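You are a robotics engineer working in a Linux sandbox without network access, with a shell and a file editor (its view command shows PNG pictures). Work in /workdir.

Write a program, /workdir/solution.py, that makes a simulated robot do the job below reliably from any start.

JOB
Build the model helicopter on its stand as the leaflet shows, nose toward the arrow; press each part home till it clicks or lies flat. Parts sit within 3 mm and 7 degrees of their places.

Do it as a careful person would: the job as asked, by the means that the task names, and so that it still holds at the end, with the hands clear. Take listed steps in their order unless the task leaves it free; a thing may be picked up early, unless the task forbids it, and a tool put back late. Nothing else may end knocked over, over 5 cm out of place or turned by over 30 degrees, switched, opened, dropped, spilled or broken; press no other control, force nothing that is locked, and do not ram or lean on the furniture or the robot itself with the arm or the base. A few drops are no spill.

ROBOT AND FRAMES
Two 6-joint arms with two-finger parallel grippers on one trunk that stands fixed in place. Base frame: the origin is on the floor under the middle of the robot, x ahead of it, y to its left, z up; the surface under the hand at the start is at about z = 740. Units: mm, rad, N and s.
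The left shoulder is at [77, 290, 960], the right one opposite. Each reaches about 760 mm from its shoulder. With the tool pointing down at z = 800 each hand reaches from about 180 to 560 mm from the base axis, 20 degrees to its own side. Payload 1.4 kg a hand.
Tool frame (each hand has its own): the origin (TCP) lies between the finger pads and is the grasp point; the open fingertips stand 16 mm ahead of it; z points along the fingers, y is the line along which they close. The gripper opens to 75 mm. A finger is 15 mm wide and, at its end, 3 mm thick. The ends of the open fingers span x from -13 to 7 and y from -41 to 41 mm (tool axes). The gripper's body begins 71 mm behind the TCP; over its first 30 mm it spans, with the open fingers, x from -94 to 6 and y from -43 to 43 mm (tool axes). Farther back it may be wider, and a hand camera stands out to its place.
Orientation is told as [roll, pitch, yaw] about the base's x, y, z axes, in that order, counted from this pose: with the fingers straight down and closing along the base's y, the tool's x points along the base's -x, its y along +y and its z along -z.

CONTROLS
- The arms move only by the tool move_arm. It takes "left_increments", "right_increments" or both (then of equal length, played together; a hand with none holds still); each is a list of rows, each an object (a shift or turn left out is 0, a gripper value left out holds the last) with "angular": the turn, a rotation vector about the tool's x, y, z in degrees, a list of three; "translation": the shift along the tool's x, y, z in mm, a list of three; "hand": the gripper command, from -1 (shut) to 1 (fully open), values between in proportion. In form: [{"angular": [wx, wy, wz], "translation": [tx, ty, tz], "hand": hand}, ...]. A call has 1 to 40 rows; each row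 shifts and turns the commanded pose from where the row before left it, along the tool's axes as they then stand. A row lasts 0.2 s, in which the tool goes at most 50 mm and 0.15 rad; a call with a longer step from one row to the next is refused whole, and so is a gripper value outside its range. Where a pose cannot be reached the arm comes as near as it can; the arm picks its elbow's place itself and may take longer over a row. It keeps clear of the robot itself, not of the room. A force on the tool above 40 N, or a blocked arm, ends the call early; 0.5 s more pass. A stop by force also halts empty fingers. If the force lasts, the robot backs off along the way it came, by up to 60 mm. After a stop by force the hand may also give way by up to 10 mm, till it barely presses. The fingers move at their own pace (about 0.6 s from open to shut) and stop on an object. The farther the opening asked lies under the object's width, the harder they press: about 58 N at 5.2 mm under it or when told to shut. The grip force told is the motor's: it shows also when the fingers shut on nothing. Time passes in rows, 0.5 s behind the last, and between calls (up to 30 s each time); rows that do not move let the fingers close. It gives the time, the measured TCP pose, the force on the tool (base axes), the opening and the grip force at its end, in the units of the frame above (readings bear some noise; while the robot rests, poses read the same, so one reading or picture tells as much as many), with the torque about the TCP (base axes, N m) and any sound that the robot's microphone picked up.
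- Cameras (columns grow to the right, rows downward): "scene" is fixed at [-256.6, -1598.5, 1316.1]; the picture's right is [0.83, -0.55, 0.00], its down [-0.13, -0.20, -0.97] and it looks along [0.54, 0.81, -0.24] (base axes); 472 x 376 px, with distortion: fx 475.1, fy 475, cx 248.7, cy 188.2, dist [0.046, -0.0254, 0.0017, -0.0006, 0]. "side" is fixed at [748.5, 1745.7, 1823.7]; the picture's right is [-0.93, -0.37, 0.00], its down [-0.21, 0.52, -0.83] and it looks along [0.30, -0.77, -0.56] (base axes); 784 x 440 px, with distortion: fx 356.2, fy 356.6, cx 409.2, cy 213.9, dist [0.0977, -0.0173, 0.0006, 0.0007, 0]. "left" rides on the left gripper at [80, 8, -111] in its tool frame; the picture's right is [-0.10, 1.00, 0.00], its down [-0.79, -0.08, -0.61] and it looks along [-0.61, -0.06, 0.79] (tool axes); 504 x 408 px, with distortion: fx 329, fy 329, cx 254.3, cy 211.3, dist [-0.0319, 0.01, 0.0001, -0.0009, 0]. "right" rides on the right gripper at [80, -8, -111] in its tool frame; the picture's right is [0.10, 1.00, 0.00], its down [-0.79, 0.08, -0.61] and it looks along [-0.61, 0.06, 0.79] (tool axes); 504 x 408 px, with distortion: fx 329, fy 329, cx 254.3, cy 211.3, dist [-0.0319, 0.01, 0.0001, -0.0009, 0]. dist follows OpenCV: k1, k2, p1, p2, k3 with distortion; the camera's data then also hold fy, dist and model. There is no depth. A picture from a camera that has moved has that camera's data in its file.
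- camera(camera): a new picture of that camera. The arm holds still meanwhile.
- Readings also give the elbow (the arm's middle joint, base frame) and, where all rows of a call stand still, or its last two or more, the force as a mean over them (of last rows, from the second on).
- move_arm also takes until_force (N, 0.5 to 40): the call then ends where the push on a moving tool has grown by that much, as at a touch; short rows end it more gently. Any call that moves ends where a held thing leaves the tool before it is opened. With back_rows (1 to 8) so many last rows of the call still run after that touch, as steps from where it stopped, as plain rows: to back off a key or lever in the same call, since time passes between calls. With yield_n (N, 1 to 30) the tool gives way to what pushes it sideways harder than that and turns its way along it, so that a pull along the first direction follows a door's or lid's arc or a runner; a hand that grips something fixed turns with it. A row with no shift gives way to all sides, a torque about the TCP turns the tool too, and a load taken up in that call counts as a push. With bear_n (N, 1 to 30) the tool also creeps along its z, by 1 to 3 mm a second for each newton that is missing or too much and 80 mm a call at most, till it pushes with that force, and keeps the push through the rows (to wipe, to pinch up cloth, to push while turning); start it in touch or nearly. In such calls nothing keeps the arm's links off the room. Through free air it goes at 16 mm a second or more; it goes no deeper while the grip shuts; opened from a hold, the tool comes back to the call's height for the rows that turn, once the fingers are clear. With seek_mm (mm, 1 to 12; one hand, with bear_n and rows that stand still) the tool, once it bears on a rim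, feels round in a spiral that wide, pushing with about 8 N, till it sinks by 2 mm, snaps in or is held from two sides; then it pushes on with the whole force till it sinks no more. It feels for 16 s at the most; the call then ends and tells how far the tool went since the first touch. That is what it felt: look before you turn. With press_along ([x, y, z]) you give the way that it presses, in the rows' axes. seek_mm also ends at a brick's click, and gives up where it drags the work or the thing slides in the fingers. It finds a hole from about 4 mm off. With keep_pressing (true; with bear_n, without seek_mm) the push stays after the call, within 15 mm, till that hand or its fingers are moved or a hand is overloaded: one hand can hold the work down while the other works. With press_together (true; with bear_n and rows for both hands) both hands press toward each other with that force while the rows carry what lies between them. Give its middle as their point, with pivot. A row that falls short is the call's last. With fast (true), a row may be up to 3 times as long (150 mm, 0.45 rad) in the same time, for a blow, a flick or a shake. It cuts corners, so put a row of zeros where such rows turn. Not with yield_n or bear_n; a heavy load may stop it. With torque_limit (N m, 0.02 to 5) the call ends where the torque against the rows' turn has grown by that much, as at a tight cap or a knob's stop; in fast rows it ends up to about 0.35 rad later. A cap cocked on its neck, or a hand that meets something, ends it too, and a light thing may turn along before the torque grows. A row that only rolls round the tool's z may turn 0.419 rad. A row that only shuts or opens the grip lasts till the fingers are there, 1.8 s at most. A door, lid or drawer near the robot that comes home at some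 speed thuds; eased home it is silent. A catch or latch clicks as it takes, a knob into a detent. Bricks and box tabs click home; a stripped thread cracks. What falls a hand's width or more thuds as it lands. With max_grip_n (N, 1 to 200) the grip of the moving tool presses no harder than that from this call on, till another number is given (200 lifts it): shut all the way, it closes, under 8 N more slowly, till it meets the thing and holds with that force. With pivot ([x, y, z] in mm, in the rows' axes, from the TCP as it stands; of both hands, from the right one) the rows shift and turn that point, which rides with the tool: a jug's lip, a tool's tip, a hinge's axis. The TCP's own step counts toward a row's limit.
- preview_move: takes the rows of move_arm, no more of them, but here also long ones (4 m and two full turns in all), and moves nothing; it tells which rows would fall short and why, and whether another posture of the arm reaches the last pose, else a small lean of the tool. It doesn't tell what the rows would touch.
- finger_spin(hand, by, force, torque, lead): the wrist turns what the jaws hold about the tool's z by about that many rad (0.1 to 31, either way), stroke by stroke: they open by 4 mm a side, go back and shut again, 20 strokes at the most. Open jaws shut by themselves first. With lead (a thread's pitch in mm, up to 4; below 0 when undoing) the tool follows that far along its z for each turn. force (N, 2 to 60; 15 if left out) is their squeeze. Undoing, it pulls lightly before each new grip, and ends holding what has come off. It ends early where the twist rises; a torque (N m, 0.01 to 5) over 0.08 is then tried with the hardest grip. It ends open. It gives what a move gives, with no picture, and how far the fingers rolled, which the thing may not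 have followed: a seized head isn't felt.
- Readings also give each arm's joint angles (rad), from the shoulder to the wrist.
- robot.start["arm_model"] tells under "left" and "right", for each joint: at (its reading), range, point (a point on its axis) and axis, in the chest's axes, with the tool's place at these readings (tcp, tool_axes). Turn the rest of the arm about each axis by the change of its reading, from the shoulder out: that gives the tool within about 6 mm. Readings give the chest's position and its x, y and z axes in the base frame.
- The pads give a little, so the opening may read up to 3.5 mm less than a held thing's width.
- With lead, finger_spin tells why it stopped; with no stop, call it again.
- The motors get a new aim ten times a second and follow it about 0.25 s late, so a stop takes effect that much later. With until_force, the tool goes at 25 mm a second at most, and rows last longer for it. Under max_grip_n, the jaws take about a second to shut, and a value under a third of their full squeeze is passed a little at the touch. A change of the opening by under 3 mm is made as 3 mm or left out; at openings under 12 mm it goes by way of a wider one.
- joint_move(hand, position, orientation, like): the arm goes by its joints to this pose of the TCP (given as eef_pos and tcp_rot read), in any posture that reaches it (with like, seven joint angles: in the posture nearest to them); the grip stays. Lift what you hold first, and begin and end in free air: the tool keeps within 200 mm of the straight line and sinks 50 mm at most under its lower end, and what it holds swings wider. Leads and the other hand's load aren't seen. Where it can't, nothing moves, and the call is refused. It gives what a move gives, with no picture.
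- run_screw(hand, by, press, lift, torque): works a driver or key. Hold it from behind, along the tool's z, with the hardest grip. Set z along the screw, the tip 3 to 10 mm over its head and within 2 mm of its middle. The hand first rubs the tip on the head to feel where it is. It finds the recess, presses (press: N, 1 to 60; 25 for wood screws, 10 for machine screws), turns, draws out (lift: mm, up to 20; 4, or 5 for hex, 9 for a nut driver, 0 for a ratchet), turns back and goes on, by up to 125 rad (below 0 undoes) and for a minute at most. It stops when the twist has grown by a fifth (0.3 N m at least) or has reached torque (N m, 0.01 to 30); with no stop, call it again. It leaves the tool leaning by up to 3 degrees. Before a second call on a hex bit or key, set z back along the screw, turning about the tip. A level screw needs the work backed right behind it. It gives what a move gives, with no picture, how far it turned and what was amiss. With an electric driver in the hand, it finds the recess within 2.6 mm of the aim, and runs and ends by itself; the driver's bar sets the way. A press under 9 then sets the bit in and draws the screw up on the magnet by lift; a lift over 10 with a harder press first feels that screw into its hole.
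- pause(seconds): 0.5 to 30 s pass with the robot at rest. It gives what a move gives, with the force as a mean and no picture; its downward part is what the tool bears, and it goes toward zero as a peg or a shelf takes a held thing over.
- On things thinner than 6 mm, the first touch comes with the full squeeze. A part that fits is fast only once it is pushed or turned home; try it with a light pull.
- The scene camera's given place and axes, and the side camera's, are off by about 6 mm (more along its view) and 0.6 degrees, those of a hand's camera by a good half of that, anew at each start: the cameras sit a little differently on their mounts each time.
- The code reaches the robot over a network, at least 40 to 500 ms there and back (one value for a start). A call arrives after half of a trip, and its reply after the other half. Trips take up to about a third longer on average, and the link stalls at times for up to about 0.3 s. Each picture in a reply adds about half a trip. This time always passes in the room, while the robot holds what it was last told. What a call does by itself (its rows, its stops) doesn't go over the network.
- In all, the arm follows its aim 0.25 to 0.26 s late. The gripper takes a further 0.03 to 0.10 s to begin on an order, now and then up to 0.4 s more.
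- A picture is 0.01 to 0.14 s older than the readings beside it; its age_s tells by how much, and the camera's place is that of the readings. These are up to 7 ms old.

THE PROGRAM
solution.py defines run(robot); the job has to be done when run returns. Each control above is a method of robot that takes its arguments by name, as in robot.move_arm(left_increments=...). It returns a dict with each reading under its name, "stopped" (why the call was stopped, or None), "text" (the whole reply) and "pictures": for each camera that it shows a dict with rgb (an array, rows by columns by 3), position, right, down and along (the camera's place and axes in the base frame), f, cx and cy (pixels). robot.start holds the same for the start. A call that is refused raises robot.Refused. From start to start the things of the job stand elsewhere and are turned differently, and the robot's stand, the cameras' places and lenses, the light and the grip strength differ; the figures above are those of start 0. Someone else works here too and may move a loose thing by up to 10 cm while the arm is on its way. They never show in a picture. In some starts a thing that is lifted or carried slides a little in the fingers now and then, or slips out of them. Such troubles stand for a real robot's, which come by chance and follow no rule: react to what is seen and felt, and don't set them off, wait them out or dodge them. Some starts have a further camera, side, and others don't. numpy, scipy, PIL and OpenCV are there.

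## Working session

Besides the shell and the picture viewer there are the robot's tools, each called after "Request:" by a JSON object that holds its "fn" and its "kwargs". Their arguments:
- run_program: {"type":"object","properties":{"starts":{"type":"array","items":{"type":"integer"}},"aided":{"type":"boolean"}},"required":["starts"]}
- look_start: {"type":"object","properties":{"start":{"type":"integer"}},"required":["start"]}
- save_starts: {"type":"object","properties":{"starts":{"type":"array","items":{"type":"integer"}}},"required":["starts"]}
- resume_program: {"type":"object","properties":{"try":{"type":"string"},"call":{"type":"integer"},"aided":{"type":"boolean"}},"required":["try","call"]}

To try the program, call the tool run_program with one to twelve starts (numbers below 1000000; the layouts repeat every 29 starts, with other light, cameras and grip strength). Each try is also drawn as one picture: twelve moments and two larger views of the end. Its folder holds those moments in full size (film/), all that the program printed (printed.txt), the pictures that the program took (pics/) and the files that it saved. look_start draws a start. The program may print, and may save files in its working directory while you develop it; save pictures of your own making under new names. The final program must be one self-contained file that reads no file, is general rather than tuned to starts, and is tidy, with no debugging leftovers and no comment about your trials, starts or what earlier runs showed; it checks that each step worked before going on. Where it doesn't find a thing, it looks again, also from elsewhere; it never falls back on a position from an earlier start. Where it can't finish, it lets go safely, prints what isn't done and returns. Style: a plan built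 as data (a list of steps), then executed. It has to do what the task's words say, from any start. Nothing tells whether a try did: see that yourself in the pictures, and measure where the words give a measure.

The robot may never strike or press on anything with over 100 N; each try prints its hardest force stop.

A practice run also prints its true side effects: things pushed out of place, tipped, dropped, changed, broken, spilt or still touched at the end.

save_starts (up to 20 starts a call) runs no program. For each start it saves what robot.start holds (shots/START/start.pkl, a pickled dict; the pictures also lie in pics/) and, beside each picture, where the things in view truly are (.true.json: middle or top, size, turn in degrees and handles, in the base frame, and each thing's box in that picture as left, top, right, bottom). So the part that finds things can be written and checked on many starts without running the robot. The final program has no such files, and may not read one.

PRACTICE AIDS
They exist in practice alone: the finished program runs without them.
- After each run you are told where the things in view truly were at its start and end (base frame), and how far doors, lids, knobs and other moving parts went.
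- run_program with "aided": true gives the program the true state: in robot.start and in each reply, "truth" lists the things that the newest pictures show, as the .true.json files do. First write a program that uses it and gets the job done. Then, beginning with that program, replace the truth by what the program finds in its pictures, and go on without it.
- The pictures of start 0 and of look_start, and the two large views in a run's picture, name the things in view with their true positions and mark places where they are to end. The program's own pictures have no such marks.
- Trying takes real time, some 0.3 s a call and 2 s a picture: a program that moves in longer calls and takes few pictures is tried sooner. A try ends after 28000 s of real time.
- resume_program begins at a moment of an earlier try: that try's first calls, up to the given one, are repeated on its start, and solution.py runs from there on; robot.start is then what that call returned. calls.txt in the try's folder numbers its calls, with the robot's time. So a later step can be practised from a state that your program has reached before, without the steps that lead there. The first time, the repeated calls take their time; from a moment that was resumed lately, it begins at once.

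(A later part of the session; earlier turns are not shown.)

```bash
cd /workdir && cat src/d_vision.py src/e_calibration.py src/f_world.py
```

```text
from c_parts import *
# ---------------------------------------------------------------- pictures

COLOURS = [None, "dark", "light", "slate", "red", "blue", "green", "gold", "brown"]


def sample(image, uv):
    uv = uv.astype(np.float32)
    return cv2.remap(image, uv[..., 0], uv[..., 1], cv2.INTER_LINEAR, borderMode=cv2.BORDER_REPLICATE)


def table_colour(images):
    """The commonest colour in the half of these pictures that the fingers leave free."""
    logs = np.log(np.vstack([image[:len(image) // 2:3, ::3].reshape(-1, 3) for image in images]) + 8.0)
    tint = logs - logs[:, 1:2]
    near = np.ones(len(logs), bool)
    for width in (0.25, 0.12, 0.06):
        near = norm(tint - np.median(tint[near], axis=0)) < width
    return np.median(tint[near], axis=0) + np.median(logs[near, 1])


class Picture:
    """A hand camera's picture, freed of distortion, with the joint angles at which it was taken."""

    def __init__(self, data, side, opening, table, held=None):
        K = np.array([[data["f"], 0, data["cx"]], [0, data.get("fy", data["f"]), data["cy"]], [0, 0, 1]])
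        self.f, self.c, self.size = np.diag(K)[:2], K[:2, 2], np.array(data["rgb"].shape[1::-1])
        maps = cv2.initUndistortRectifyMap(K, np.array(data.get("dist", [0] * 5), float), None, K,
                                           tuple(self.size), cv2.CV_32FC1)
        rgb = cv2.remap(data["rgb"].astype(np.float32), *maps, cv2.INTER_CUBIC, borderMode=cv2.BORDER_REPLICATE)
        self.rgb = cv2.GaussianBlur(np.clip(rgb, 0, 255), (0, 0), 0.6)
        axes = Rotation.from_matrix(np.array([data["right"], data["down"], data["along"]]).T).as_matrix()
        self.q = backward(side, pose(axes, data["position"]) @ inv(CAMERA_MOUNT[side]))[0]
        self.side, self.opening, self.table, self.held, self.maps = side, opening, table, held, None

    def project(self, points):
        return points[..., :2] / np.maximum(points[..., 2:], 1.0) * self.f + self.c

    def rays(self, uv):
        return np.c_[(np.asarray(uv, float) - self.c) / self.f, np.ones(len(uv))]

    def inside(self, uv, border=3):
        return ((uv > border) & (uv < self.size - 1 - border)).all(-1)

    def colour_maps(self):
        """For each of COLOURS, how well each pixel fits it; the first is the bare table."""
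        if self.maps is None:
            logs = np.log(self.rgb + 8) - self.table
            a, b, light = logs[..., 0] - logs[..., 1], logs[..., 2] - logs[..., 1], logs.mean(-1)
            cool, plain = 0.87 * b - 0.5 * a, ramp(np.abs(0.87 * a + 0.5 * b), 0.18, 0.1)
            self.maps = np.array([
                ramp(np.hypot(a, b / 1.4), 0.09, 0.045) * ramp(light, -0.95, -0.6),
                ramp(light, -0.4, -0.65) * plain * ramp(cool, 0.55, 0.42),
                ramp(light, -0.7, -0.35) * plain * ramp(cool, 0.04, 0.12) * ramp(cool, 0.42, 0.34),
                ramp(light, -1.0, -0.7) * plain * ramp(cool, 0.28, 0.35) * ramp(cool, 0.62, 0.52),
                ramp(a, 0.12, 0.3) * ramp(b, -0.15, -0.03),
                ramp(cool, 0.42, 0.55),
                ramp(a, -0.08, -0.2) * ramp(b, 0.1, 0.0),
                ramp(b, -0.1, -0.28) * ramp(a, -0.25, -0.15),
                ramp(a, 0.04, 0.09) * ramp(a, 0.33, 0.25) * ramp(b, 0.04, -0.02) * ramp(b, -0.4, -0.28)], np.float32)
        return self.maps

    def covered(self, shapes, margin):
        """The pixels behind these (shape, pose in the camera's frame) pairs."""
        mask = np.zeros(self.size[::-1], np.uint8)
        for shape, T in shapes:
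            for corners, _ in shape.pieces:
                points = move(T, corners)
                if points[:, 2].min() > 5:
                    cv2.fillConvexPoly(mask, cv2.convexHull(self.project(points).round().astype(np.int32)), 1)
        return cv2.dilate(mask, np.ones((2 * margin + 1,) * 2, np.uint8)) > 0


def visible_edges(picture, shape, T, others=(), outline_only=False):
    """The edge samples of a shape at pose T (camera frame) that the picture should show."""
    eye = inv(T)[:3, 3]
    back = eye - shape.point
    a, b = ((back * face).sum(1) > 0 for face in shape.faces)
    k = np.flatnonzero((a != b) | (shape.sharp & a & b & (not outline_only)))
    X = move(T, shape.point[k])
    keep = (X[:, 2] > 30) & picture.inside(picture.project(X))
    k, X = k[keep], X[keep]
    keep = shape.hit(eye, -back[k], -0.15)[0] > (99 if outline_only else 0.999)
    for other, place, grow in others:
        keep &= other.hit(inv(place)[:3, 3], X @ place[:3, :3], grow)[0] > 0.999
    return k[keep]


def edge_profiles(picture, shape, T, k, reach):
    """Contrast across each edge sample, how a twist of the shape moves the sample, and its weight."""
    X = move(T, shape.point[k])
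    uv = picture.project(X)
    along = picture.project(X + shape.tangent[k] @ T[:3, :3].T) - uv
    t = unit(along)
    n = t[:, ::-1] * [1, -1]
    steps = np.arange(-reach - 1, reach + 1.01, 0.5)
    places = uv[:, None] + steps[:, None] * n[:, None]
    shades = sum(sample(picture.rgb, places + a * t[:, None]) for a in (-1, 0, 1)) / 3
    slope = norm(shades[:, 2:] - shades[:, :-2])
    contrast = slope / ((shades[:, 2:] + shades[:, :-2]).mean(2) / 2 + 25)
    a = n * picture.f / X[:, 2:]
    g = np.c_[a, -(a * X[:, :2]).sum(1) / X[:, 2]] @ T[:3, :3]
    weight = np.minimum(norm(along) * shape.length[k] / 3, 1)
    return steps[1:-1], slope, contrast, np.c_[np.cross(shape.point[k], g), g], weight


def nearest_edges(steps, slope, contrast, reach):
    """Offset and strength of the likeliest edge in each profile."""
    peak = (slope[:, 1:-1] >= slope[:, 2:]) & (slope[:, 1:-1] > slope[:, :-2])
    strength = peak * contrast[:, 1:-1]
    j = (strength / (strength + 0.15) * np.exp(-(steps[1:-1] / reach) ** 2)).argmax(1)
    i = np.arange(len(j))
    a, b, c = slope[i, j], slope[i, j + 1], slope[i, j + 2]
    offset = steps[j + 1] + np.clip(0.25 * (a - c) / np.minimum(a - 2 * b + c, -1e-6), -0.5, 0.5)
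    return offset, strength[i, j] ** 2 / (strength[i, j] ** 2 + 0.08 ** 2)


class Fit:
    """The pose (camera frame) at which a shape's edges lie best on a picture's, near a guess with a covariance."""

    def __init__(self, picture, shape, guess, cov, others=(), outline_only=False):
        self.T, self.quality, self.seen = guess, 0.0, 0.0
        self.guess = guess  # DEV
        self.info, self.pull, self.cov = np.zeros((6, 6)), np.zeros(6), cov
        prior = np.linalg.inv(cov)
        for reach in (None, 3.0, 2.0, 1.5, 1.5):
            if reach != 1.5:
                k = visible_edges(picture, shape, self.T, others, outline_only)
            if len(k) < 8:
                return
            if reach is None:
                self.T = guess @ twist(self.search(picture, shape, k[::1 + len(k) // 500], cov))
                continue
            steps, slope, contrast, J, weight = edge_profiles(picture, shape, self.T, k, reach)
            offset, strength = nearest_edges(steps, slope, contrast, reach)
            away, step = untwist(inv(guess) @ self.T), np.zeros(6)
            for _ in range(3):
                w = weight * strength / (1 + ((offset - J @ step) / (0.35 * reach)) ** 2)
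                self.info, pull = J.T @ (J * w[:, None]), J.T @ (w * offset)
                step = np.linalg.solve(self.info + prior, pull - prior @ away)
            self.T, self.pull = self.T @ twist(step), pull - self.info @ step
        self.seen, self.cov = weight.sum(), np.linalg.inv(self.info + prior)
        self.quality = (weight * strength * (np.abs(offset - J @ step) < 1)).sum() / self.seen

    def search(self, picture, shape, k, cov):
        """Tries twists drawn from the covariance, ever closer round the best of them."""
        J = edge_profiles(picture, shape, self.T, k, 0)[3]
        reach = np.clip(np.ceil(3 * np.percentile(np.sqrt(((J @ cov) * J).sum(1)), 90)), 2, 40)
        steps, _, contrast, J, weight = edge_profiles(picture, shape, self.T, k, reach)
        strength = contrast / (contrast + 0.12)
        strength -= ndimage.uniform_filter1d(strength, 17, axis=1)
        root, dice, best = np.linalg.cholesky(cov), np.random.default_rng(0), np.zeros((1, 6))
        for width, keep in ((1.0, 24), (0.4, 12), (0.16, 6), (0.07, 1)):
            blurred = ndimage.gaussian_filter1d(strength, max(0.3 * width * reach, 0.5), axis=1)
            tries = np.vstack([best, np.repeat(best, 900 // len(best), 0) + width * dice.normal(size=(900 // len(best) * len(best), 6))])
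            index = np.clip(np.round(2 * (tries @ root.T @ J.T - steps[0])), 0, len(steps) - 1).astype(int)
            score = blurred[np.arange(len(k)), index] @ weight
            best = tries[np.argsort(0.004 * abs(score.max()) * (tries ** 2).sum(1) - score)[:keep]]
        return root @ best[0]


class Finder:
    """Finds things that lie on the table in one picture, by their colours."""

    def __init__(self, picture, camera, hidden):
        self.picture, self.camera, self.view = picture, camera, inv(camera)
        self.scale = picture.f[0] / (1.15 * (camera[2, 3] - TABLE))
        self.maps = picture.colour_maps() * ~hidden
        self.known = np.pad(~hidden[2:-2, 2:-2], 2)
        wide = np.ones((2 * int(round(2.5 * self.scale)) + 1,) * 2, np.uint8)
        self.rough = np.array([self.maps[0]] + [cv2.dilate(m, wide) for m in self.maps[1:]])

    def scores(self, shape, rest, turn, spots, maps):
        """How well the shape, resting so and turned so, fits the picture at each of these spots."""
        T = placed(*spots.mean(0), turn, rest)
        points, colours = shape.looks(move(inv(T), self.camera[:3, 3]) - shape.middle)
        X = move(self.view @ placed(0, 0, turn, rest), points) + (spots @ self.view[:3, :2].T)[:, None]
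        u, v = np.moveaxis(np.clip(self.picture.project(X) + 0.5, 0, self.picture.size - 1).astype(int), -1, 0)
        layer = np.array([COLOURS.index(c) for c in colours])
        match, known, own = maps[layer, v, u], self.known[v, u], layer > 0
        inner, outer = ((match * known)[:, k].sum(1) / (known[:, k].sum(1) + 1e-6) for k in (own, ~own))
        return inner * np.sqrt(outer) * ramp(known.mean(1), 0.3, 0.75) * (0.8 + 0.2 * known.mean(1))

    def shown(self, shape, T):
        """The share of a shape at pose T that the picture shows."""
        X = move(self.view @ T, shape.probes)
        u, v = np.clip(self.picture.project(X) + 0.5, 0, self.picture.size - 1).astype(int).T
        share = (self.known[v, u] & (X[:, 2] > 30)).mean()
        return share * ramp(share, 0.3, 0.8)

    def agreement(self, shape, T):
        around = np.array(list(product((0, -1.5, 1.5), repeat=2)))
        return self.scores(shape, shift(-T[0, 3], -T[1, 3], 0) @ T, 0, T[:2, 3] + around, self.maps).max()

    def polish(self, shape, rest, x, y, turn):
        around = np.array([[i, j] for i in (0, -1, 1) for j in (0, -1, 1)])
        for step in (3.0, 2.0, 2.0, 1.0, 1.0):
            turns = turn + np.array([0, -1, 1]) * min(1.5 * step / shape.radius, 0.2)
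            centre = np.array([x, y]) + move(placed(0, 0, turn, rest), shape.middle)[:2]
            spots = [centre - move(placed(0, 0, t, rest), shape.middle)[:2] + step * around for t in turns]
            scores = np.array([self.scores(shape, rest, t, s, self.maps) for t, s in zip(turns, spots)])
            i, j = np.unravel_index(scores.argmax(), scores.shape)
            (x, y), turn = spots[i][j], turns[i]
        return scores.max(), placed(x, y, turn, rest)

    def find(self, shape, rests, near=None, within=np.inf):
        """The likeliest (score, pose) pairs; the search starts from the colour of the shape's first solid."""
        key = self.maps[COLOURS.index(shape.pieces[0][1])] > 0.4
        size = int(self.scale * (60 + shape.radius))
        key &= cv2.blur(self.maps[0], (size, size)) > 0.12 * cv2.blur(self.known.astype(np.float32), (size, size))
        v, u = np.nonzero(key)
        cell = max(2, int(4 * self.scale))
        first = np.unique(v // cell * 1000 + u // cell, return_index=True)[1]
        rays = self.picture.rays(np.c_[u[first], v[first]]) @ self.camera[:3, :3].T
        rays, found = rays[rays[:, 2] < -0.3], []
        for rest, period in rests:
            anchor = move(rest, shape.solids[0][1])
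            seeds = self.camera[:2, 3] + rays[:, :2] * (anchor[2] - self.camera[2, 3]) / rays[:, 2:]
            seeds = seeds[(seeds[:, 0] > 120) & (seeds[:, 0] < 850)]
            if near is not None:
                seeds = seeds[norm(seeds - near[:2]) < within + shape.radius]
            patch = np.unique(np.round(seeds / 150), axis=0, return_inverse=True)[1].ravel()
            for group in (seeds[patch == i] for i in range(patch.max(initial=-1) + 1)):
                turns = np.arange(0, max(period, 0.01), min(7 / shape.radius, 0.4))
                spots = [group - (rz(t) @ anchor)[:2] for t in turns]
                scores = np.array([self.scores(shape, rest, t, s, self.rough) for t, s in zip(turns, spots)])
                for _ in range(3):
                    i, j = np.unravel_index(scores.argmax(), scores.shape)
                    if scores[i, j] > 0.4:
                        found.append((scores[i, j], rest, *spots[i][j], turns[i]))
                    scores[np.ix_(np.cos(turns - turns[i]) > 0.5, norm(group - group[j]) < 15)] = 0
        found.sort(key=lambda f: -f[0])
        return sorted((self.polish(shape, *f[1:]) for f in found[:10]), key=lambda f: -f[0])
from d_vision import *
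# ---------------------------------------------------------------- where the hands truly are

# The errors of an arm: six joint offsets, six sags under its weight, twists of its foot and of its camera.
USUAL_ERRORS = np.r_[np.zeros(6), 0, 0.5, 0.3, 0.85, -0.55, np.zeros(13)] * DEG
ERROR_DOUBT = np.r_[np.full(6, 1.8 * DEG), np.full(6, 0.25 * DEG), np.full(3, 0.5 * DEG), 1.5, 1.5, 3,
                    np.full(3, 0.35 * DEG), 2.5, 2.5, 4.5]
PICTURE_DOUBT = spread(0.12, 0.45)


class Landmark:
    """A thing at rest on the table, for as long as it stays where it is."""

    def __init__(self, T):
        self.T, self.column = T, None

    def freedom(self):
        """Its own twists for a turn about the vertical and for shifts along x and y."""
        R = self.T[:3, :3]
        return np.array([np.r_[R[2], 0, 0, 0], np.r_[0, 0, 0, R[0]], np.r_[0, 0, 0, R[1]]]).T


class Calibration:
    """The errors of both arms and their cameras, solved together with the landmarks' places."""

    def __init__(self):
        self.errors = dict.fromkeys(SIDE, USUAL_ERRORS)
        self.columns = {side: 24 * i + np.arange(24) for i, side in enumerate(SIDE)}
        self.cov, self.landmarks, self.sightings = np.diag(np.tile(ERROR_DOUBT, 2) ** 2), [], []

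    def mount(self, side):
        return CAMERA_MOUNT[side] @ twist(self.errors[side][18:])

    def foot(self, side):
        return shift(*shoulder(side)) @ twist(self.errors[side][12:18]) @ shift(*-shoulder(side))

    def slack(self, side, q):
        return self.errors[side][:6] + self.errors[side][6:12] * weight_on_joints(q)

    def tool(self, side, q):
        return self.foot(side) @ forward(side, q + self.slack(side, q))

    def camera(self, picture):
        return self.tool(picture.side, picture.q) @ self.mount(picture.side)

    def reading(self, side, T):
        """The joint readings at which the tool truly has the pose T, and how far they are inside the limits."""
        q, room = backward(side, inv(self.foot(side)) @ T)
        q = q - self.slack(side, q - self.slack(side, q))
        return q, np.minimum(room, np.minimum(q - JOINT_LOW, JOINT_HIGH - q).min(-1))

    def predict(self, side, q, landmark):
        """The pose in the camera's frame of a landmark (None: the fingers), and its derivatives."""
        J, k = np.zeros((6, len(self.cov))), self.columns[side]
        seen = inv(self.mount(side))
        if landmark:
            T, points, axes = chain(side, q + self.slack(side, q))
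            local = inv(self.foot(side)) @ landmark.T
            seen, back = seen @ inv(T) @ local, -adjoint(inv(local))
            joints = back @ np.c_[axes, np.cross(points, axes)].T
            J[:, k[:18]] = np.c_[joints, joints * weight_on_joints(q), back @ adjoint(shift(*shoulder(side)))]
            if landmark.column:
                J[:, landmark.column:landmark.column + 3] = landmark.freedom()
        J[:, k[18:]] = -adjoint(inv(seen))
        return seen, J

    def expect(self, picture, landmark):
        """The pose that this picture should show, with its covariance."""
        seen, J = self.predict(picture.side, picture.q, landmark)
        return seen, J @ self.cov @ J.T + carry(inv(seen), PICTURE_DOUBT) * (1 if landmark else 0.1)

    def add(self, picture, landmark, fit, radius):
        if landmark and not landmark.column:
            landmark.column = len(self.cov)
            self.landmarks.append(landmark)
            self.cov = np.pad(self.cov, (0, 3))
            self.cov[-3:, -3:] = np.diag([0.1, 5, 5]) ** 2
        cov = np.linalg.inv(fit.info + np.linalg.inv(spread(20, 50)))
        depth = np.r_[0, 0, 0, inv(fit.T)[:3, 3]] * (0.15 / radius)
        cov_seen = cov + np.outer(depth, depth) + spread(12 / radius, 0.1)
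        cov_seen += carry(inv(fit.T), PICTURE_DOUBT) * bool(landmark)
        self.sightings.append((picture.side, picture.q, landmark, inv(fit.T), cov @ fit.pull, cov_seen))

    def solve(self, rounds=2):
        """Gauss-Newton steps in which sightings that disagree count less."""
        prior = np.r_[np.tile(ERROR_DOUBT, 2) ** -2, np.full(3 * len(self.landmarks), 1e-4)]
        for _ in range(rounds):
            H, g = np.diag(prior), np.zeros(len(prior))
            g[:48] = prior[:48] * np.concatenate([self.errors[side] - USUAL_ERRORS for side in SIDE])
            for side, q, landmark, back, offset, cov in self.sightings:
                seen, J = self.predict(side, q, landmark)
                miss = untwist(back @ seen) - offset
                trust = np.linalg.solve(cov, J).T / (1 + miss @ np.linalg.solve(cov + J @ self.cov @ J.T, miss) / 15)
                H += trust @ J
                g += trust @ miss
            self.cov = np.linalg.inv(H)
            step = -self.cov @ g
            self.errors = {side: self.errors[side] + step[k] for side, k in self.columns.items()}
            for mark in self.landmarks:
                mark.T = mark.T @ twist(mark.freedom() @ step[mark.column:mark.column + 3])
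from e_calibration import *
# ---------------------------------------------------------------- what is on the table

CELL = 5.0
GRID = np.stack(np.meshgrid(np.arange(100, 950, CELL), np.arange(-800, 800, CELL), indexing="ij"), -1)


def on_grid(field, points):
    cells = np.clip(np.round((points[..., :2] - GRID[0, 0]) / CELL).astype(int), 0, np.array(field.shape) - 1)
    return field[cells[..., 0], cells[..., 1]]


class Thing(Landmark):
    def __init__(self, kind, T, seated=False):
        super().__init__(T)
        self.kind, self.seated, self.later = kind, seated, None


class World:
    """The things in view, the model as far as it is built, and the ground that other things take up."""

    def __init__(self):
        self.cal, self.things, self.built = Calibration(), [], {}
        self.room, self.safe_height = np.full(GRID.shape[:2], 100.0), TABLE + 140

    def seat(self, step):
        return self.built[step.host].T @ step.seat

    def loose(self, kind):
        return [thing for thing in self.things if thing.kind is kind and not thing.seated]

    def build(self, step):
        self.built[step.kind] = Thing(step.kind, self.seat(step), seated=True)
        self.things.append(self.built[step.kind])

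    def after(self, steps, spare=None, keep=False):
        """The world as it will be after these steps, or (keep) with their parts also where they lie now."""
        later = copy(self)
        later.things, later.built = list(self.things), dict(self.built)
        for step in steps:
            for used in [thing for thing in later.loose(step.kind) if thing is not spare and not keep][:1]:
                later.things.remove(used)
            later.build(step)
        return later

    def gap(self, shape, T, limit, ignore=None):
        """The gap between a shape at pose T and the things, up to a limit."""
        for thing in self.things:
            if thing is not ignore and limit > 0:
                limit = thing.kind.shape.gap(shape, inv(thing.T) @ T, limit)
        return limit

    def crowding(self, points):
        """The cost of sets of points for being near the robot's own body, or over ground that is not bare table."""
        inside = np.maximum(0, 12 - on_grid(self.room, points).min(-1))
        body = np.maximum(0, np.minimum(150 - points[..., 0], 1010 - points[..., 2]).max(-1))
        return (inside / 22) ** 2 + (body / 12) ** 2

    def strain(self, side, *tools):
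        """The cost of tool poses for being near the arm's limits, the worst of the sets given."""
        room = self.cal.reading(side, np.array(tools))[1].min(0)
        return np.where(room > 0.02, 2 * ramp(room, 0.3, 0) ** 2, np.inf)

    def free_rests(self, kind, ignore):
        """Poses at which a part could be put down with room round it: some for each rest and turn."""
        taken = self.room <= 0
        for thing in self.things:
            if thing is not ignore:
                cells = np.round((move(thing.T, thing.kind.shape.probes)[:, :2] - GRID[0, 0]) / CELL).astype(np.int32)
                taken |= cv2.fillConvexPoly(np.zeros(taken.shape, np.uint8), cv2.convexHull(cells[:, ::-1].copy()), 1) > 0
        free = ndimage.distance_transform_edt(~taken & (GRID[..., 0] > 200)) * CELL
        spots, rests = GRID[30:85:4, 70:251:4].reshape(-1, 2), []
        for rest, period in kind.usual_rests:
            for turn in np.arange(0, max(period, 0.01), 30 * DEG):
                outline = move(placed(0, 0, turn, rest), kind.shape.probes[::7])[:, :2]
                around = on_grid(free, spots[:, None] + outline).min(1)
                for y in (-260, 0, 260):
                    score = np.minimum(around, 60) - norm((spots - (380, y)) * (1, 1.5)) / 7 - 1000 * (around < 18)
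                    if score.max() > -100:
                        rests.append(placed(*spots[score.argmax()], turn, rest))
        return rests
```

```bash
cd /workdir && cat src/g_planner.py src/h_sight.py
```

```text
from f_world import *
# ---------------------------------------------------------------- planning

MOVE_COST = 4.0
TAKE_MARGIN, LEAVE_MARGIN = 11, 7
HOVER = 30.0
HULL = np.vstack([corners for corners, _ in both_fingers(FINGER + [FINGER_BASE], 0.01)] + HOUSING)
HULL_SLIDE = np.sign(HULL[:, 1]) * (HULL[:, 2] > -73) * (np.abs(HULL[:, 1]) < 40) / 2
HULL_ROOM = 1.5 + 5 * ramp(HULL[:, 2], 0, -60)


def hull_points(tools, openings):
    """The gripper's corners in the base frame, for any number of poses and openings."""
    points = HULL + np.multiply.outer(np.multiply.outer(openings, HULL_SLIDE), (0, 1, 0))
    return points @ np.swapaxes(tools[..., :3, :3], -1, -2) + tools[..., None, :3, 3]


def tightness(gap):
    return 0.25 * (5 - gap) ** 2 if gap > 1.2 else np.inf


class Station:
    """A pose at which a part is taken or left, with what each hand, grip and turn of the part costs there."""

    def __init__(self, planner, world, T, rise=HOVER, seat=False, skews=(0,)):
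        self.planner, self.world, self.T, self.rise, self.seat, self.checked = planner, world, T, rise, seat, set()
        grips, parts = planner.grips, T @ planner.kind.turns
        down, tilt = (np.einsum("sj,gj->gs", parts[:, 2, :3], grips[:, :3, axis]) for axis in (2, 1))
        g, turn = np.nonzero((down < -0.15) & (np.abs(tilt) * planner.widths[:, None] < 8) & (planner.fits | (not seat))[:, None])
        g, turn, skew = np.tile(g, len(skews)), np.tile(turn, len(skews)), np.repeat(skews, len(g))
        tools = parts[turn] @ grips[g]
        middles = tools[:, :3, 3] + 8 * tools[:, :3, 2]
        tools[:, :3, :3] = Rotation.from_rotvec(np.outer(skew, UP)).as_matrix() @ tools[:, :3, :3]
        tools[:, :3, 3] = middles - 8 * tools[:, :3, 2]
        openings = (planner.widths[g] + 16 * np.abs(np.sin(skew))) / np.cos(skew) + (LEAVE_MARGIN if seat else TAKE_MARGIN)
        points = hull_points(tools, openings)
        low = (points[..., 2] - TABLE - HULL_ROOM).min(1)
        keep = np.flatnonzero(low > 0)
        self.grip, self.turn, self.skew, self.tools, self.openings = (a[keep] for a in (g, turn, skew, tools, openings.clip(0, 75)))
        lean, tilt = np.arccos(-self.tools[:, 2, 2].clip(-1, 1)), np.arcsin(self.tools[:, 2, 1])
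        cost = (lean / (0.65 if seat else 1.0)) ** 2 + (tilt * planner.widths[self.grip] / 5) ** 2
        cost += (self.skew / 0.3) ** 2 + 1.5 * (self.skew != 0) + 0.5 * ramp(low[keep], 2, 0) + world.crowding(points[keep])
        self.cost = np.array([cost + world.strain(side, self.tools, lifted(self.tools, rise)) for side in SIDE])
        self.gather()

    def gather(self):
        self.best = np.full((len(SIDE), len(self.planner.grips)), np.inf)
        for best, cost in zip(self.best, self.cost):
            np.minimum.at(best, self.grip, cost)

    def confirm(self, k):
        """Adds the cost of near misses to a choice; tells whether that had been done before."""
        if k in self.checked:
            return True
        planner, tool, g = self.planner, self.tools[k], self.grip[k]
        shape = gripper(round(self.openings[k]))
        if planner.grip_is_free(g):
            gap = planner.kind.shape.gap(shape, inv(self.T @ planner.kind.turns[self.turn[k]]) @ tool, 3.5) + 1.5
            for height in np.arange(0, self.rise + 1, 10):
                gap = self.world.gap(shape, lifted(tool, height), gap, planner.part)
            self.cost[:, k] += tightness(gap)
        else:
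            self.cost[:, self.grip == g] = np.inf
        self.checked.add(k)
        self.gather()
        return False


class Pick:
    """One hand's cheapest use of a grip at a station."""

    def __init__(self, station, hand, grip):
        planner, k = station.planner, np.where(station.grip == grip, station.cost[hand], np.inf).argmin()
        self.station, self.index, self.side = station, k, list(SIDE)[hand]
        self.tool, self.opening, self.skew = station.tools[k], station.openings[k], station.skew[k]
        self.part = station.T @ planner.kind.turns[station.turn[k]]
        self.grip, self.width, self.fits = planner.grips[grip], planner.widths[grip], planner.fits[grip]


class Swing:
    """A pull with shut fingers on the blade of a rotor that lies too far off, which turns it toward the robot."""

    def __init__(self, world, part, end, angle):
        hub, along = part.T[:3, 3] * (1, 1, 0), end * part.T[:3, 0]
        behind = np.cross(UP, along)
        behind *= np.sign(behind[0])
        turn = -angle * np.sign(np.cross(along, behind)[2])
        self.after = shift(*hub) @ pose(rz(turn)) @ shift(*-hub) @ part.T
        facing = np.arctan2(behind[1], behind[0])
        tools, pulls = [], []
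        for radius, aside, lean, roll in product((75, 100, 120), (-25, 0, 25), range(15, 46, 5), (-105, -80, -40, 0, 40, 80, 105)):
            R = rz(facing + aside * DEG) @ ry(-lean * DEG) @ rz(roll * DEG) @ FINGERS_DOWN
            tip = hub + radius * along + (17 + lean / 5) * behind
            tools.append(pose(R, tip - 16 * R[:, 2] + UP * (TABLE + 3 + 5.6 * abs(R[2, 0]) + 2.8 * abs(R[2, 1]))))
            pulls.append(hub + rz(turn) @ (radius * along + 12 * behind) - tip)
        tools = np.array(tools)
        ends = tools + np.pad(np.array(pulls)[..., None], ((0, 0), (0, 1), (3, 0)))
        points = hull_points(tools, 0.0)
        base = MOVE_COST + np.arccos(-tools[:, 2, 2]) ** 2 * 3 + world.crowding(points)
        base += np.where((points[..., 2] - TABLE > HULL_ROOM).all(1), 0, np.inf)
        base += 3 * sum(world.gap(part.kind.shape, shift(*hub) @ pose(rz(a)) @ shift(*-hub) @ part.T, 2, part) < 2
                        for a in np.linspace(0, turn, 9)[1:])
        costs = np.array([base + world.strain(side, tools, lifted(tools, HOVER), ends) for side in SIDE])
        self.cost = np.inf
        for hand, k in zip(*np.unravel_index(costs.argsort(axis=None), costs.shape)):
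            if costs[hand, k] >= self.cost:
                break
            gap = part.kind.shape.gap(gripper(0), inv(part.T) @ tools[k], 5)
            for share in np.linspace(0, 1, 10):
                gap = world.gap(gripper(0), tools[k] + share * (ends[k] - tools[k]), gap, part)
            if costs[hand, k] + tightness(gap) < self.cost:
                self.cost, self.side, self.tool, self.end = costs[hand, k] + tightness(gap), list(SIDE)[hand], tools[k], ends[k]


class Planner:
    """Finds the cheapest way of a part to its seat: straight there, or by way of one or two rests on the table.

    If other steps come first, the part has to be put down where it can be taken again after them.
    """

    def __init__(self, world, step, part=None, held=None, first=()):
        self.world, self.kind, self.part, self.held, self.first, self.free = world, step.kind, part, held, first, {}
        grips = self.kind.grips + ([(held.grip, held.width, 0, held.fits)] if held else [])
        self.grips, self.widths, self.costs, self.fits = (np.array(column) for column in zip(*grips))
        later = world.after(first, part)
        self.goal, self.rests = Station(self, later, later.seat(step), step.entry + 6, seat=True), []

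    def grip_is_free(self, g):
        if g not in self.free:
            shut = gripper(round(self.widths[g]) + 2)
            self.free[g] = g == len(self.kind.grips) or self.kind.shape.gap(shut, self.grips[g], 1) > 0
        return self.free[g]

    def cheapest(self, start):
        """The cost and the picks, taking and leaving in turn, that are cheapest by what is known so far."""
        first = start.best if start else np.full_like(self.goal.best, np.inf)
        if self.held:
            first[list(SIDE).index(self.held.side), -1] = 0
        onward, layers = [self.goal.best + self.costs + MOVE_COST], []
        table = np.array([station.best for station in self.rests])
        for _ in range(2 if self.rests else 0):
            layers.append(table + (table + onward[-1]).min((1, 2), keepdims=True))
            onward.append(layers[-1].min(0) + self.costs + MOVE_COST)
        totals = first + np.array(onward)
        totals[0] += np.inf if self.first else 0
        level, hand, grip = np.unravel_index(totals.argmin(), totals.shape)
        if np.isinf(totals.min()):
            return np.inf, []
        picks = [Pick(start, hand, grip)] if start else []
        for i in reversed(range(level)):
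            station = self.rests[layers[i][:, hand, grip].argmin()]
            picks.append(Pick(station, hand, grip))
            hand, grip = np.unravel_index((station.best + onward[i]).argmin(), station.best.shape)
            picks.append(Pick(station, hand, grip))
        return totals.min(), picks + [Pick(self.goal, hand, grip)]

    def search(self, T=None):
        start = None
        if self.part:
            squares_up = self.kind.shape.radius < 69 and (self.kind.folds < ROUND or T[2, 2] < 0.9)
            start = Station(self, self.world, T, skews=np.array([0, -18, 18, -33, 33] if squares_up else [0]) * DEG)
            if np.isinf(start.best.min()):
                return np.inf, []
        while True:
            cost, picks = self.cheapest(start)
            if all([pick.station.confirm(pick.index) for pick in picks]):
                if self.rests or cost < 2 * MOVE_COST + 1:
                    return cost, picks
                crowded = self.world.after(self.first, self.part, keep=True)
                self.rests = [Station(self, crowded, rest) for rest in crowded.free_rests(self.kind, self.part)]
                if not self.rests:
                    return cost, picks

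    def solve(self):
        """The least cost and its moves: picks, after a swing if that helps."""
        cost, moves = self.search(self.part and self.part.T)
        if self.part and self.kind.shape.radius > 70 and self.kind.folds == 2 and cost > 3.5 * MOVE_COST:
            for end, angle in product((-1, 1), (45 * DEG, 65 * DEG, 85 * DEG)):
                swing = Swing(self.world, self.part, end, angle)
                if swing.cost + MOVE_COST < cost:
                    onward, picks = self.search(swing.after)
                    if swing.cost + onward < cost:
                        cost, moves = swing.cost + onward, [swing] + picks
        return cost, moves
from g_planner import *
# ---------------------------------------------------------------- seeing the things

GOOD_FIT = 0.4


@cache
def hand_outline(opening):
    housing = box(-100, 8, -48 - opening / 2, 48 + opening / 2, -80, -44)
    return Shape(both_fingers(FINGER, opening) + [(housing, "dark")], 99)


def fuse(A, cov_a, B, cov_b):
    """The pose and covariance from two independent estimates."""
    gain = cov_a @ np.linalg.inv(cov_a + cov_b)
    return A @ twist(gain @ untwist(inv(A) @ B)), cov_a - gain @ cov_a


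def on_table(thing, turn, travel):
    """Covariance for a thing that may have turned and slid on the table."""
    return thing.freedom() @ np.diag([turn * DEG, travel, travel]) ** 2 @ thing.freedom().T


class Held:
    """A part in a hand; grip is the tool's pose in the part's frame, doubt the covariance of the part's pose."""

    def __init__(self, side, kind, grip, doubt, width, fits):
        self.side, self.kind, self.grip, self.doubt, self.width, self.fits = side, kind, grip, doubt, width, fits
        self.quality = 0.0


class Sight:
    """Finds and measures the world's things in pictures."""

    def __init__(self, world):
        self.world, self.cal = world, world.cal

    def hand(self, picture):
        return hand_outline(round(picture.opening)), inv(self.cal.mount(picture.side))

    def screens(self, picture, shape, T, ignore=None):
        """What may stand between the camera and a shape at pose T: the hand, its load and other things."""
        view, middle = inv(self.cal.camera(picture)), move(T, shape.middle)
        found = [(*self.hand(picture), 0.7)]
        others = [(thing.kind.shape, view @ thing.T) for thing in self.world.things if thing is not ignore]
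        if picture.held and picture.held is not ignore:
            others.append((picture.held.kind.shape, found[0][1] @ inv(picture.held.grip)))
        for other, place in others:
            there = move(place, other.middle)
            if norm(unit(there) - unit(middle)) < other.radius / norm(there) + shape.radius / norm(middle) + 0.05:
                found.append((other, place, 0.0))
        return found

    def hidden(self, picture):
        """The pixels that the hand and the known things take up."""
        shape, T = self.hand(picture)
        view = inv(self.cal.camera(picture))
        mask = picture.covered([(fingers(round(picture.opening)), T)], 3)
        mask |= picture.covered([(thing.kind.shape, view @ thing.T) for thing in self.world.things], 3)
        mask[int(picture.project(move(T, [5, 0, -46]))[1]):] = True
        return mask

    def learn_mount(self, picture):
        """Places the camera on its hand by the outline of the empty fingers."""
        T, cov = self.cal.expect(picture, None)
        housing = Shape(hand_outline(round(picture.opening)).pieces[-1:], 99)
        fit = Fit(picture, fingers(round(picture.opening, 1)), T, cov, [(housing, T, 0)], outline_only=True)
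        if fit.quality > 0.5:
            self.cal.add(picture, None, fit, 200)
            self.cal.solve()

    def fit(self, picture, thing, doubt):
        T, cov = self.cal.expect(picture, thing)
        return Fit(picture, thing.kind.shape, T, cov + doubt, self.screens(picture, thing.kind.shape, T, thing))

    def measure(self, picture, thing, doubt=0):
        """Refines a resting thing's place and the calibration; tells whether the thing is where it was thought."""
        fit = self.fit(picture, thing, doubt + (0 if thing.column else on_table(thing, 3, 2)))
        record("measure", picture, thing.kind, fit)  # DEV
        if fit.quality < GOOD_FIT or fit.seen < 12:
            return False
        self.cal.add(picture, thing, fit, thing.kind.shape.radius)
        self.cal.solve()
        return True

    def measure_grip(self, picture, part, pick, hand):
        """Notes how a part that still rests on the table sits between the shut fingers; tells whether it does."""
        if abs(picture.opening - pick.width + 1) > 3.5 + 25 * abs(pick.skew):
            return False
        T, cov = self.cal.expect(picture, Landmark(part.T))
        in_jaws = carry(pick.grip, spread([1.5, 4, 1.5], [2.5, 0.4, 2.5]))
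        T, cov = fuse(inv(pick.grip @ self.cal.mount(hand.side)), in_jaws + on_table(part, 20 * abs(pick.skew), 0),
                      T, cov + on_table(part, 1.5 + 200 * abs(pick.skew), 1.5) + spread(40 * abs(pick.tool[2, 1]) / pick.width, 0.3))
        fit = Fit(picture, part.kind.shape, T, cov, self.screens(picture, part.kind.shape, T, part))
        record("grip", picture, part.kind, fit)  # DEV
        hand.held = Held(hand.side, part.kind, inv(self.cal.mount(hand.side) @ fit.T), fit.cov, picture.opening, pick.fits)
        hand.held.quality = fit.quality
        log("grip", untwist(inv(pick.grip) @ hand.held.grip) / ([DEG] * 3 + [1] * 3), "q", fit.quality, int(fit.seen))  # DEV
        return True

    def follow_grip(self, picture, held):
        """Brings a held part's place in the hand up to date."""
        shape, mount = held.kind.shape, self.cal.mount(held.side)
        T = inv(held.grip @ mount)
        screens = self.screens(picture, shape, T, held)
        fit, slid = (Fit(picture, shape, T, held.doubt + carry(held.grip, play), screens)
                     for play in (spread([0.3, 0.7, 0.3], [0.3, 0.1, 0.3]), spread([1.5, 8, 3], [3, 0.3, 3])))
        if slid.quality > fit.quality + 0.08:
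            fit = slid
        record("held", picture, held.kind, fit)  # DEV
        held.grip, held.quality = inv(mount @ fit.T), fit.quality

    def locate(self, picture, thing, play=1.0):
        """Where this picture shows a part of the model, for the hand that took it."""
        stand = self.world.built[STAND]
        T, cov = self.cal.expect(picture, stand)
        within = inv(stand.T) @ thing.T
        T, cov = T @ within, carry(inv(within), cov) + spread(play * np.array([0.4, 0.4, 1]), play * np.array([1, 1, 0.6]))
        fit = Fit(picture, thing.kind.shape, T, cov, self.screens(picture, thing.kind.shape, T, thing))
        record("locate", picture, thing.kind, fit)  # DEV
        log("   locate", thing.kind.name, untwist(inv(T) @ fit.T) / ([DEG] * 3 + [1] * 3), "q", fit.quality, int(fit.seen))  # DEV
        return self.cal.camera(picture) @ fit.T

    def judge(self, kind, T, finders):
        """A guess refined in the pictures that show it best, and how well all pictures bear it out."""
        thing, qualities = Thing(kind, T), []
        views = sorted(((finder.shown(kind.shape, T) / norm(finder.camera[:3, 3] - T[:3, 3]), i)
                        for i, finder in enumerate(finders)), reverse=True)
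        finders = [finders[i] for share, i in views if share > 0.55 * views[0][0]]
        for finder, doubt in zip(finders, (on_table(thing, 400 / kind.shape.radius, 3), on_table(thing, 2, 1))):
            fit = self.fit(finder.picture, thing, doubt)
            seen = untwist(inv(thing.T) @ finder.camera @ fit.T)
            thing.T = thing.T @ twist(thing.freedom() @ thing.freedom().T @ seen)
            qualities.append(fit.quality)
        if not finders:
            return 0.0, thing, []
        colour = np.mean([finder.agreement(kind.shape, thing.T) for finder in finders])
        record("judge", finders[0].picture, kind, thing.T[:3, 3], colour, qualities)  # DEV
        return colour * np.mean(qualities) * (1 - 0.1 / len(finders)), thing, [finder.picture for finder in finders]

    def find(self, kinds, pictures, near=None, within=np.inf):
        """Looks for one more thing of one of these kinds, and adds it to the world if it is there."""
        finders = [Finder(picture, self.cal.camera(picture), self.hidden(picture)) for picture in pictures]
        judged = []
        for kind in kinds:
            guesses = [guess for finder in finders for guess in finder.find(kind.shape, kind.rests, near, within)]
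            guesses.sort(key=lambda guess: -guess[0])
            distinct = []
            for score, T in guesses:
                if score > max(0.3, guesses[0][0] - 0.3) and not any(kind.alike(T, other) for other in distinct):
                    distinct.append(T)
            judged += [self.judge(kind, T, finders) for T in distinct[:7]]
        score, thing, views = max(judged, key=lambda j: j[0], default=(0, None, None))
        log("find", thing and thing.kind.name, " ".join("%.2f" % j[0] for j in judged), thing and thing.T[:3, 3])  # DEV
        if score < 0.25:
            return None
        for picture in views[:2]:
            self.measure(picture, thing)
        if thing.kind is BLOCK_WITH_SHAFT:
            self.world.things.append(Thing(BLOCK, thing.T))
            thing = Thing(SHAFT, thing.T @ IN_BLOCK)
        self.world.things.append(thing)
        return thing

    def map_ground(self, pictures):
        """Marks the ground that no picture shows as bare table or as one of the known things."""
        bare = GRID[..., 0] < 230
        cells = np.dstack([GRID, np.full(GRID.shape[:2], TABLE)])
        for picture in pictures:
            view = inv(self.cal.camera(picture))
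            known = picture.covered([(thing.kind.shape, view @ thing.T) for thing in self.world.things], 4)
            free = np.maximum(picture.colour_maps()[0], known) * (known | ~self.hidden(picture))
            seen = move(view, cells)
            uv = picture.project(seen)
            bare |= (sample(cv2.medianBlur(free.astype(np.float32), 5), uv) > 0.4) & picture.inside(uv) & (seen[..., 2] > 0)
        for size, operation in ((5, cv2.MORPH_OPEN), (7, cv2.MORPH_CLOSE)):
            bare = cv2.morphologyEx(bare.astype(np.uint8), operation, np.ones((size, size), np.uint8)) > 0
        self.world.room = CELL * (ndimage.distance_transform_edt(bare) - ndimage.distance_transform_edt(~bare))
```

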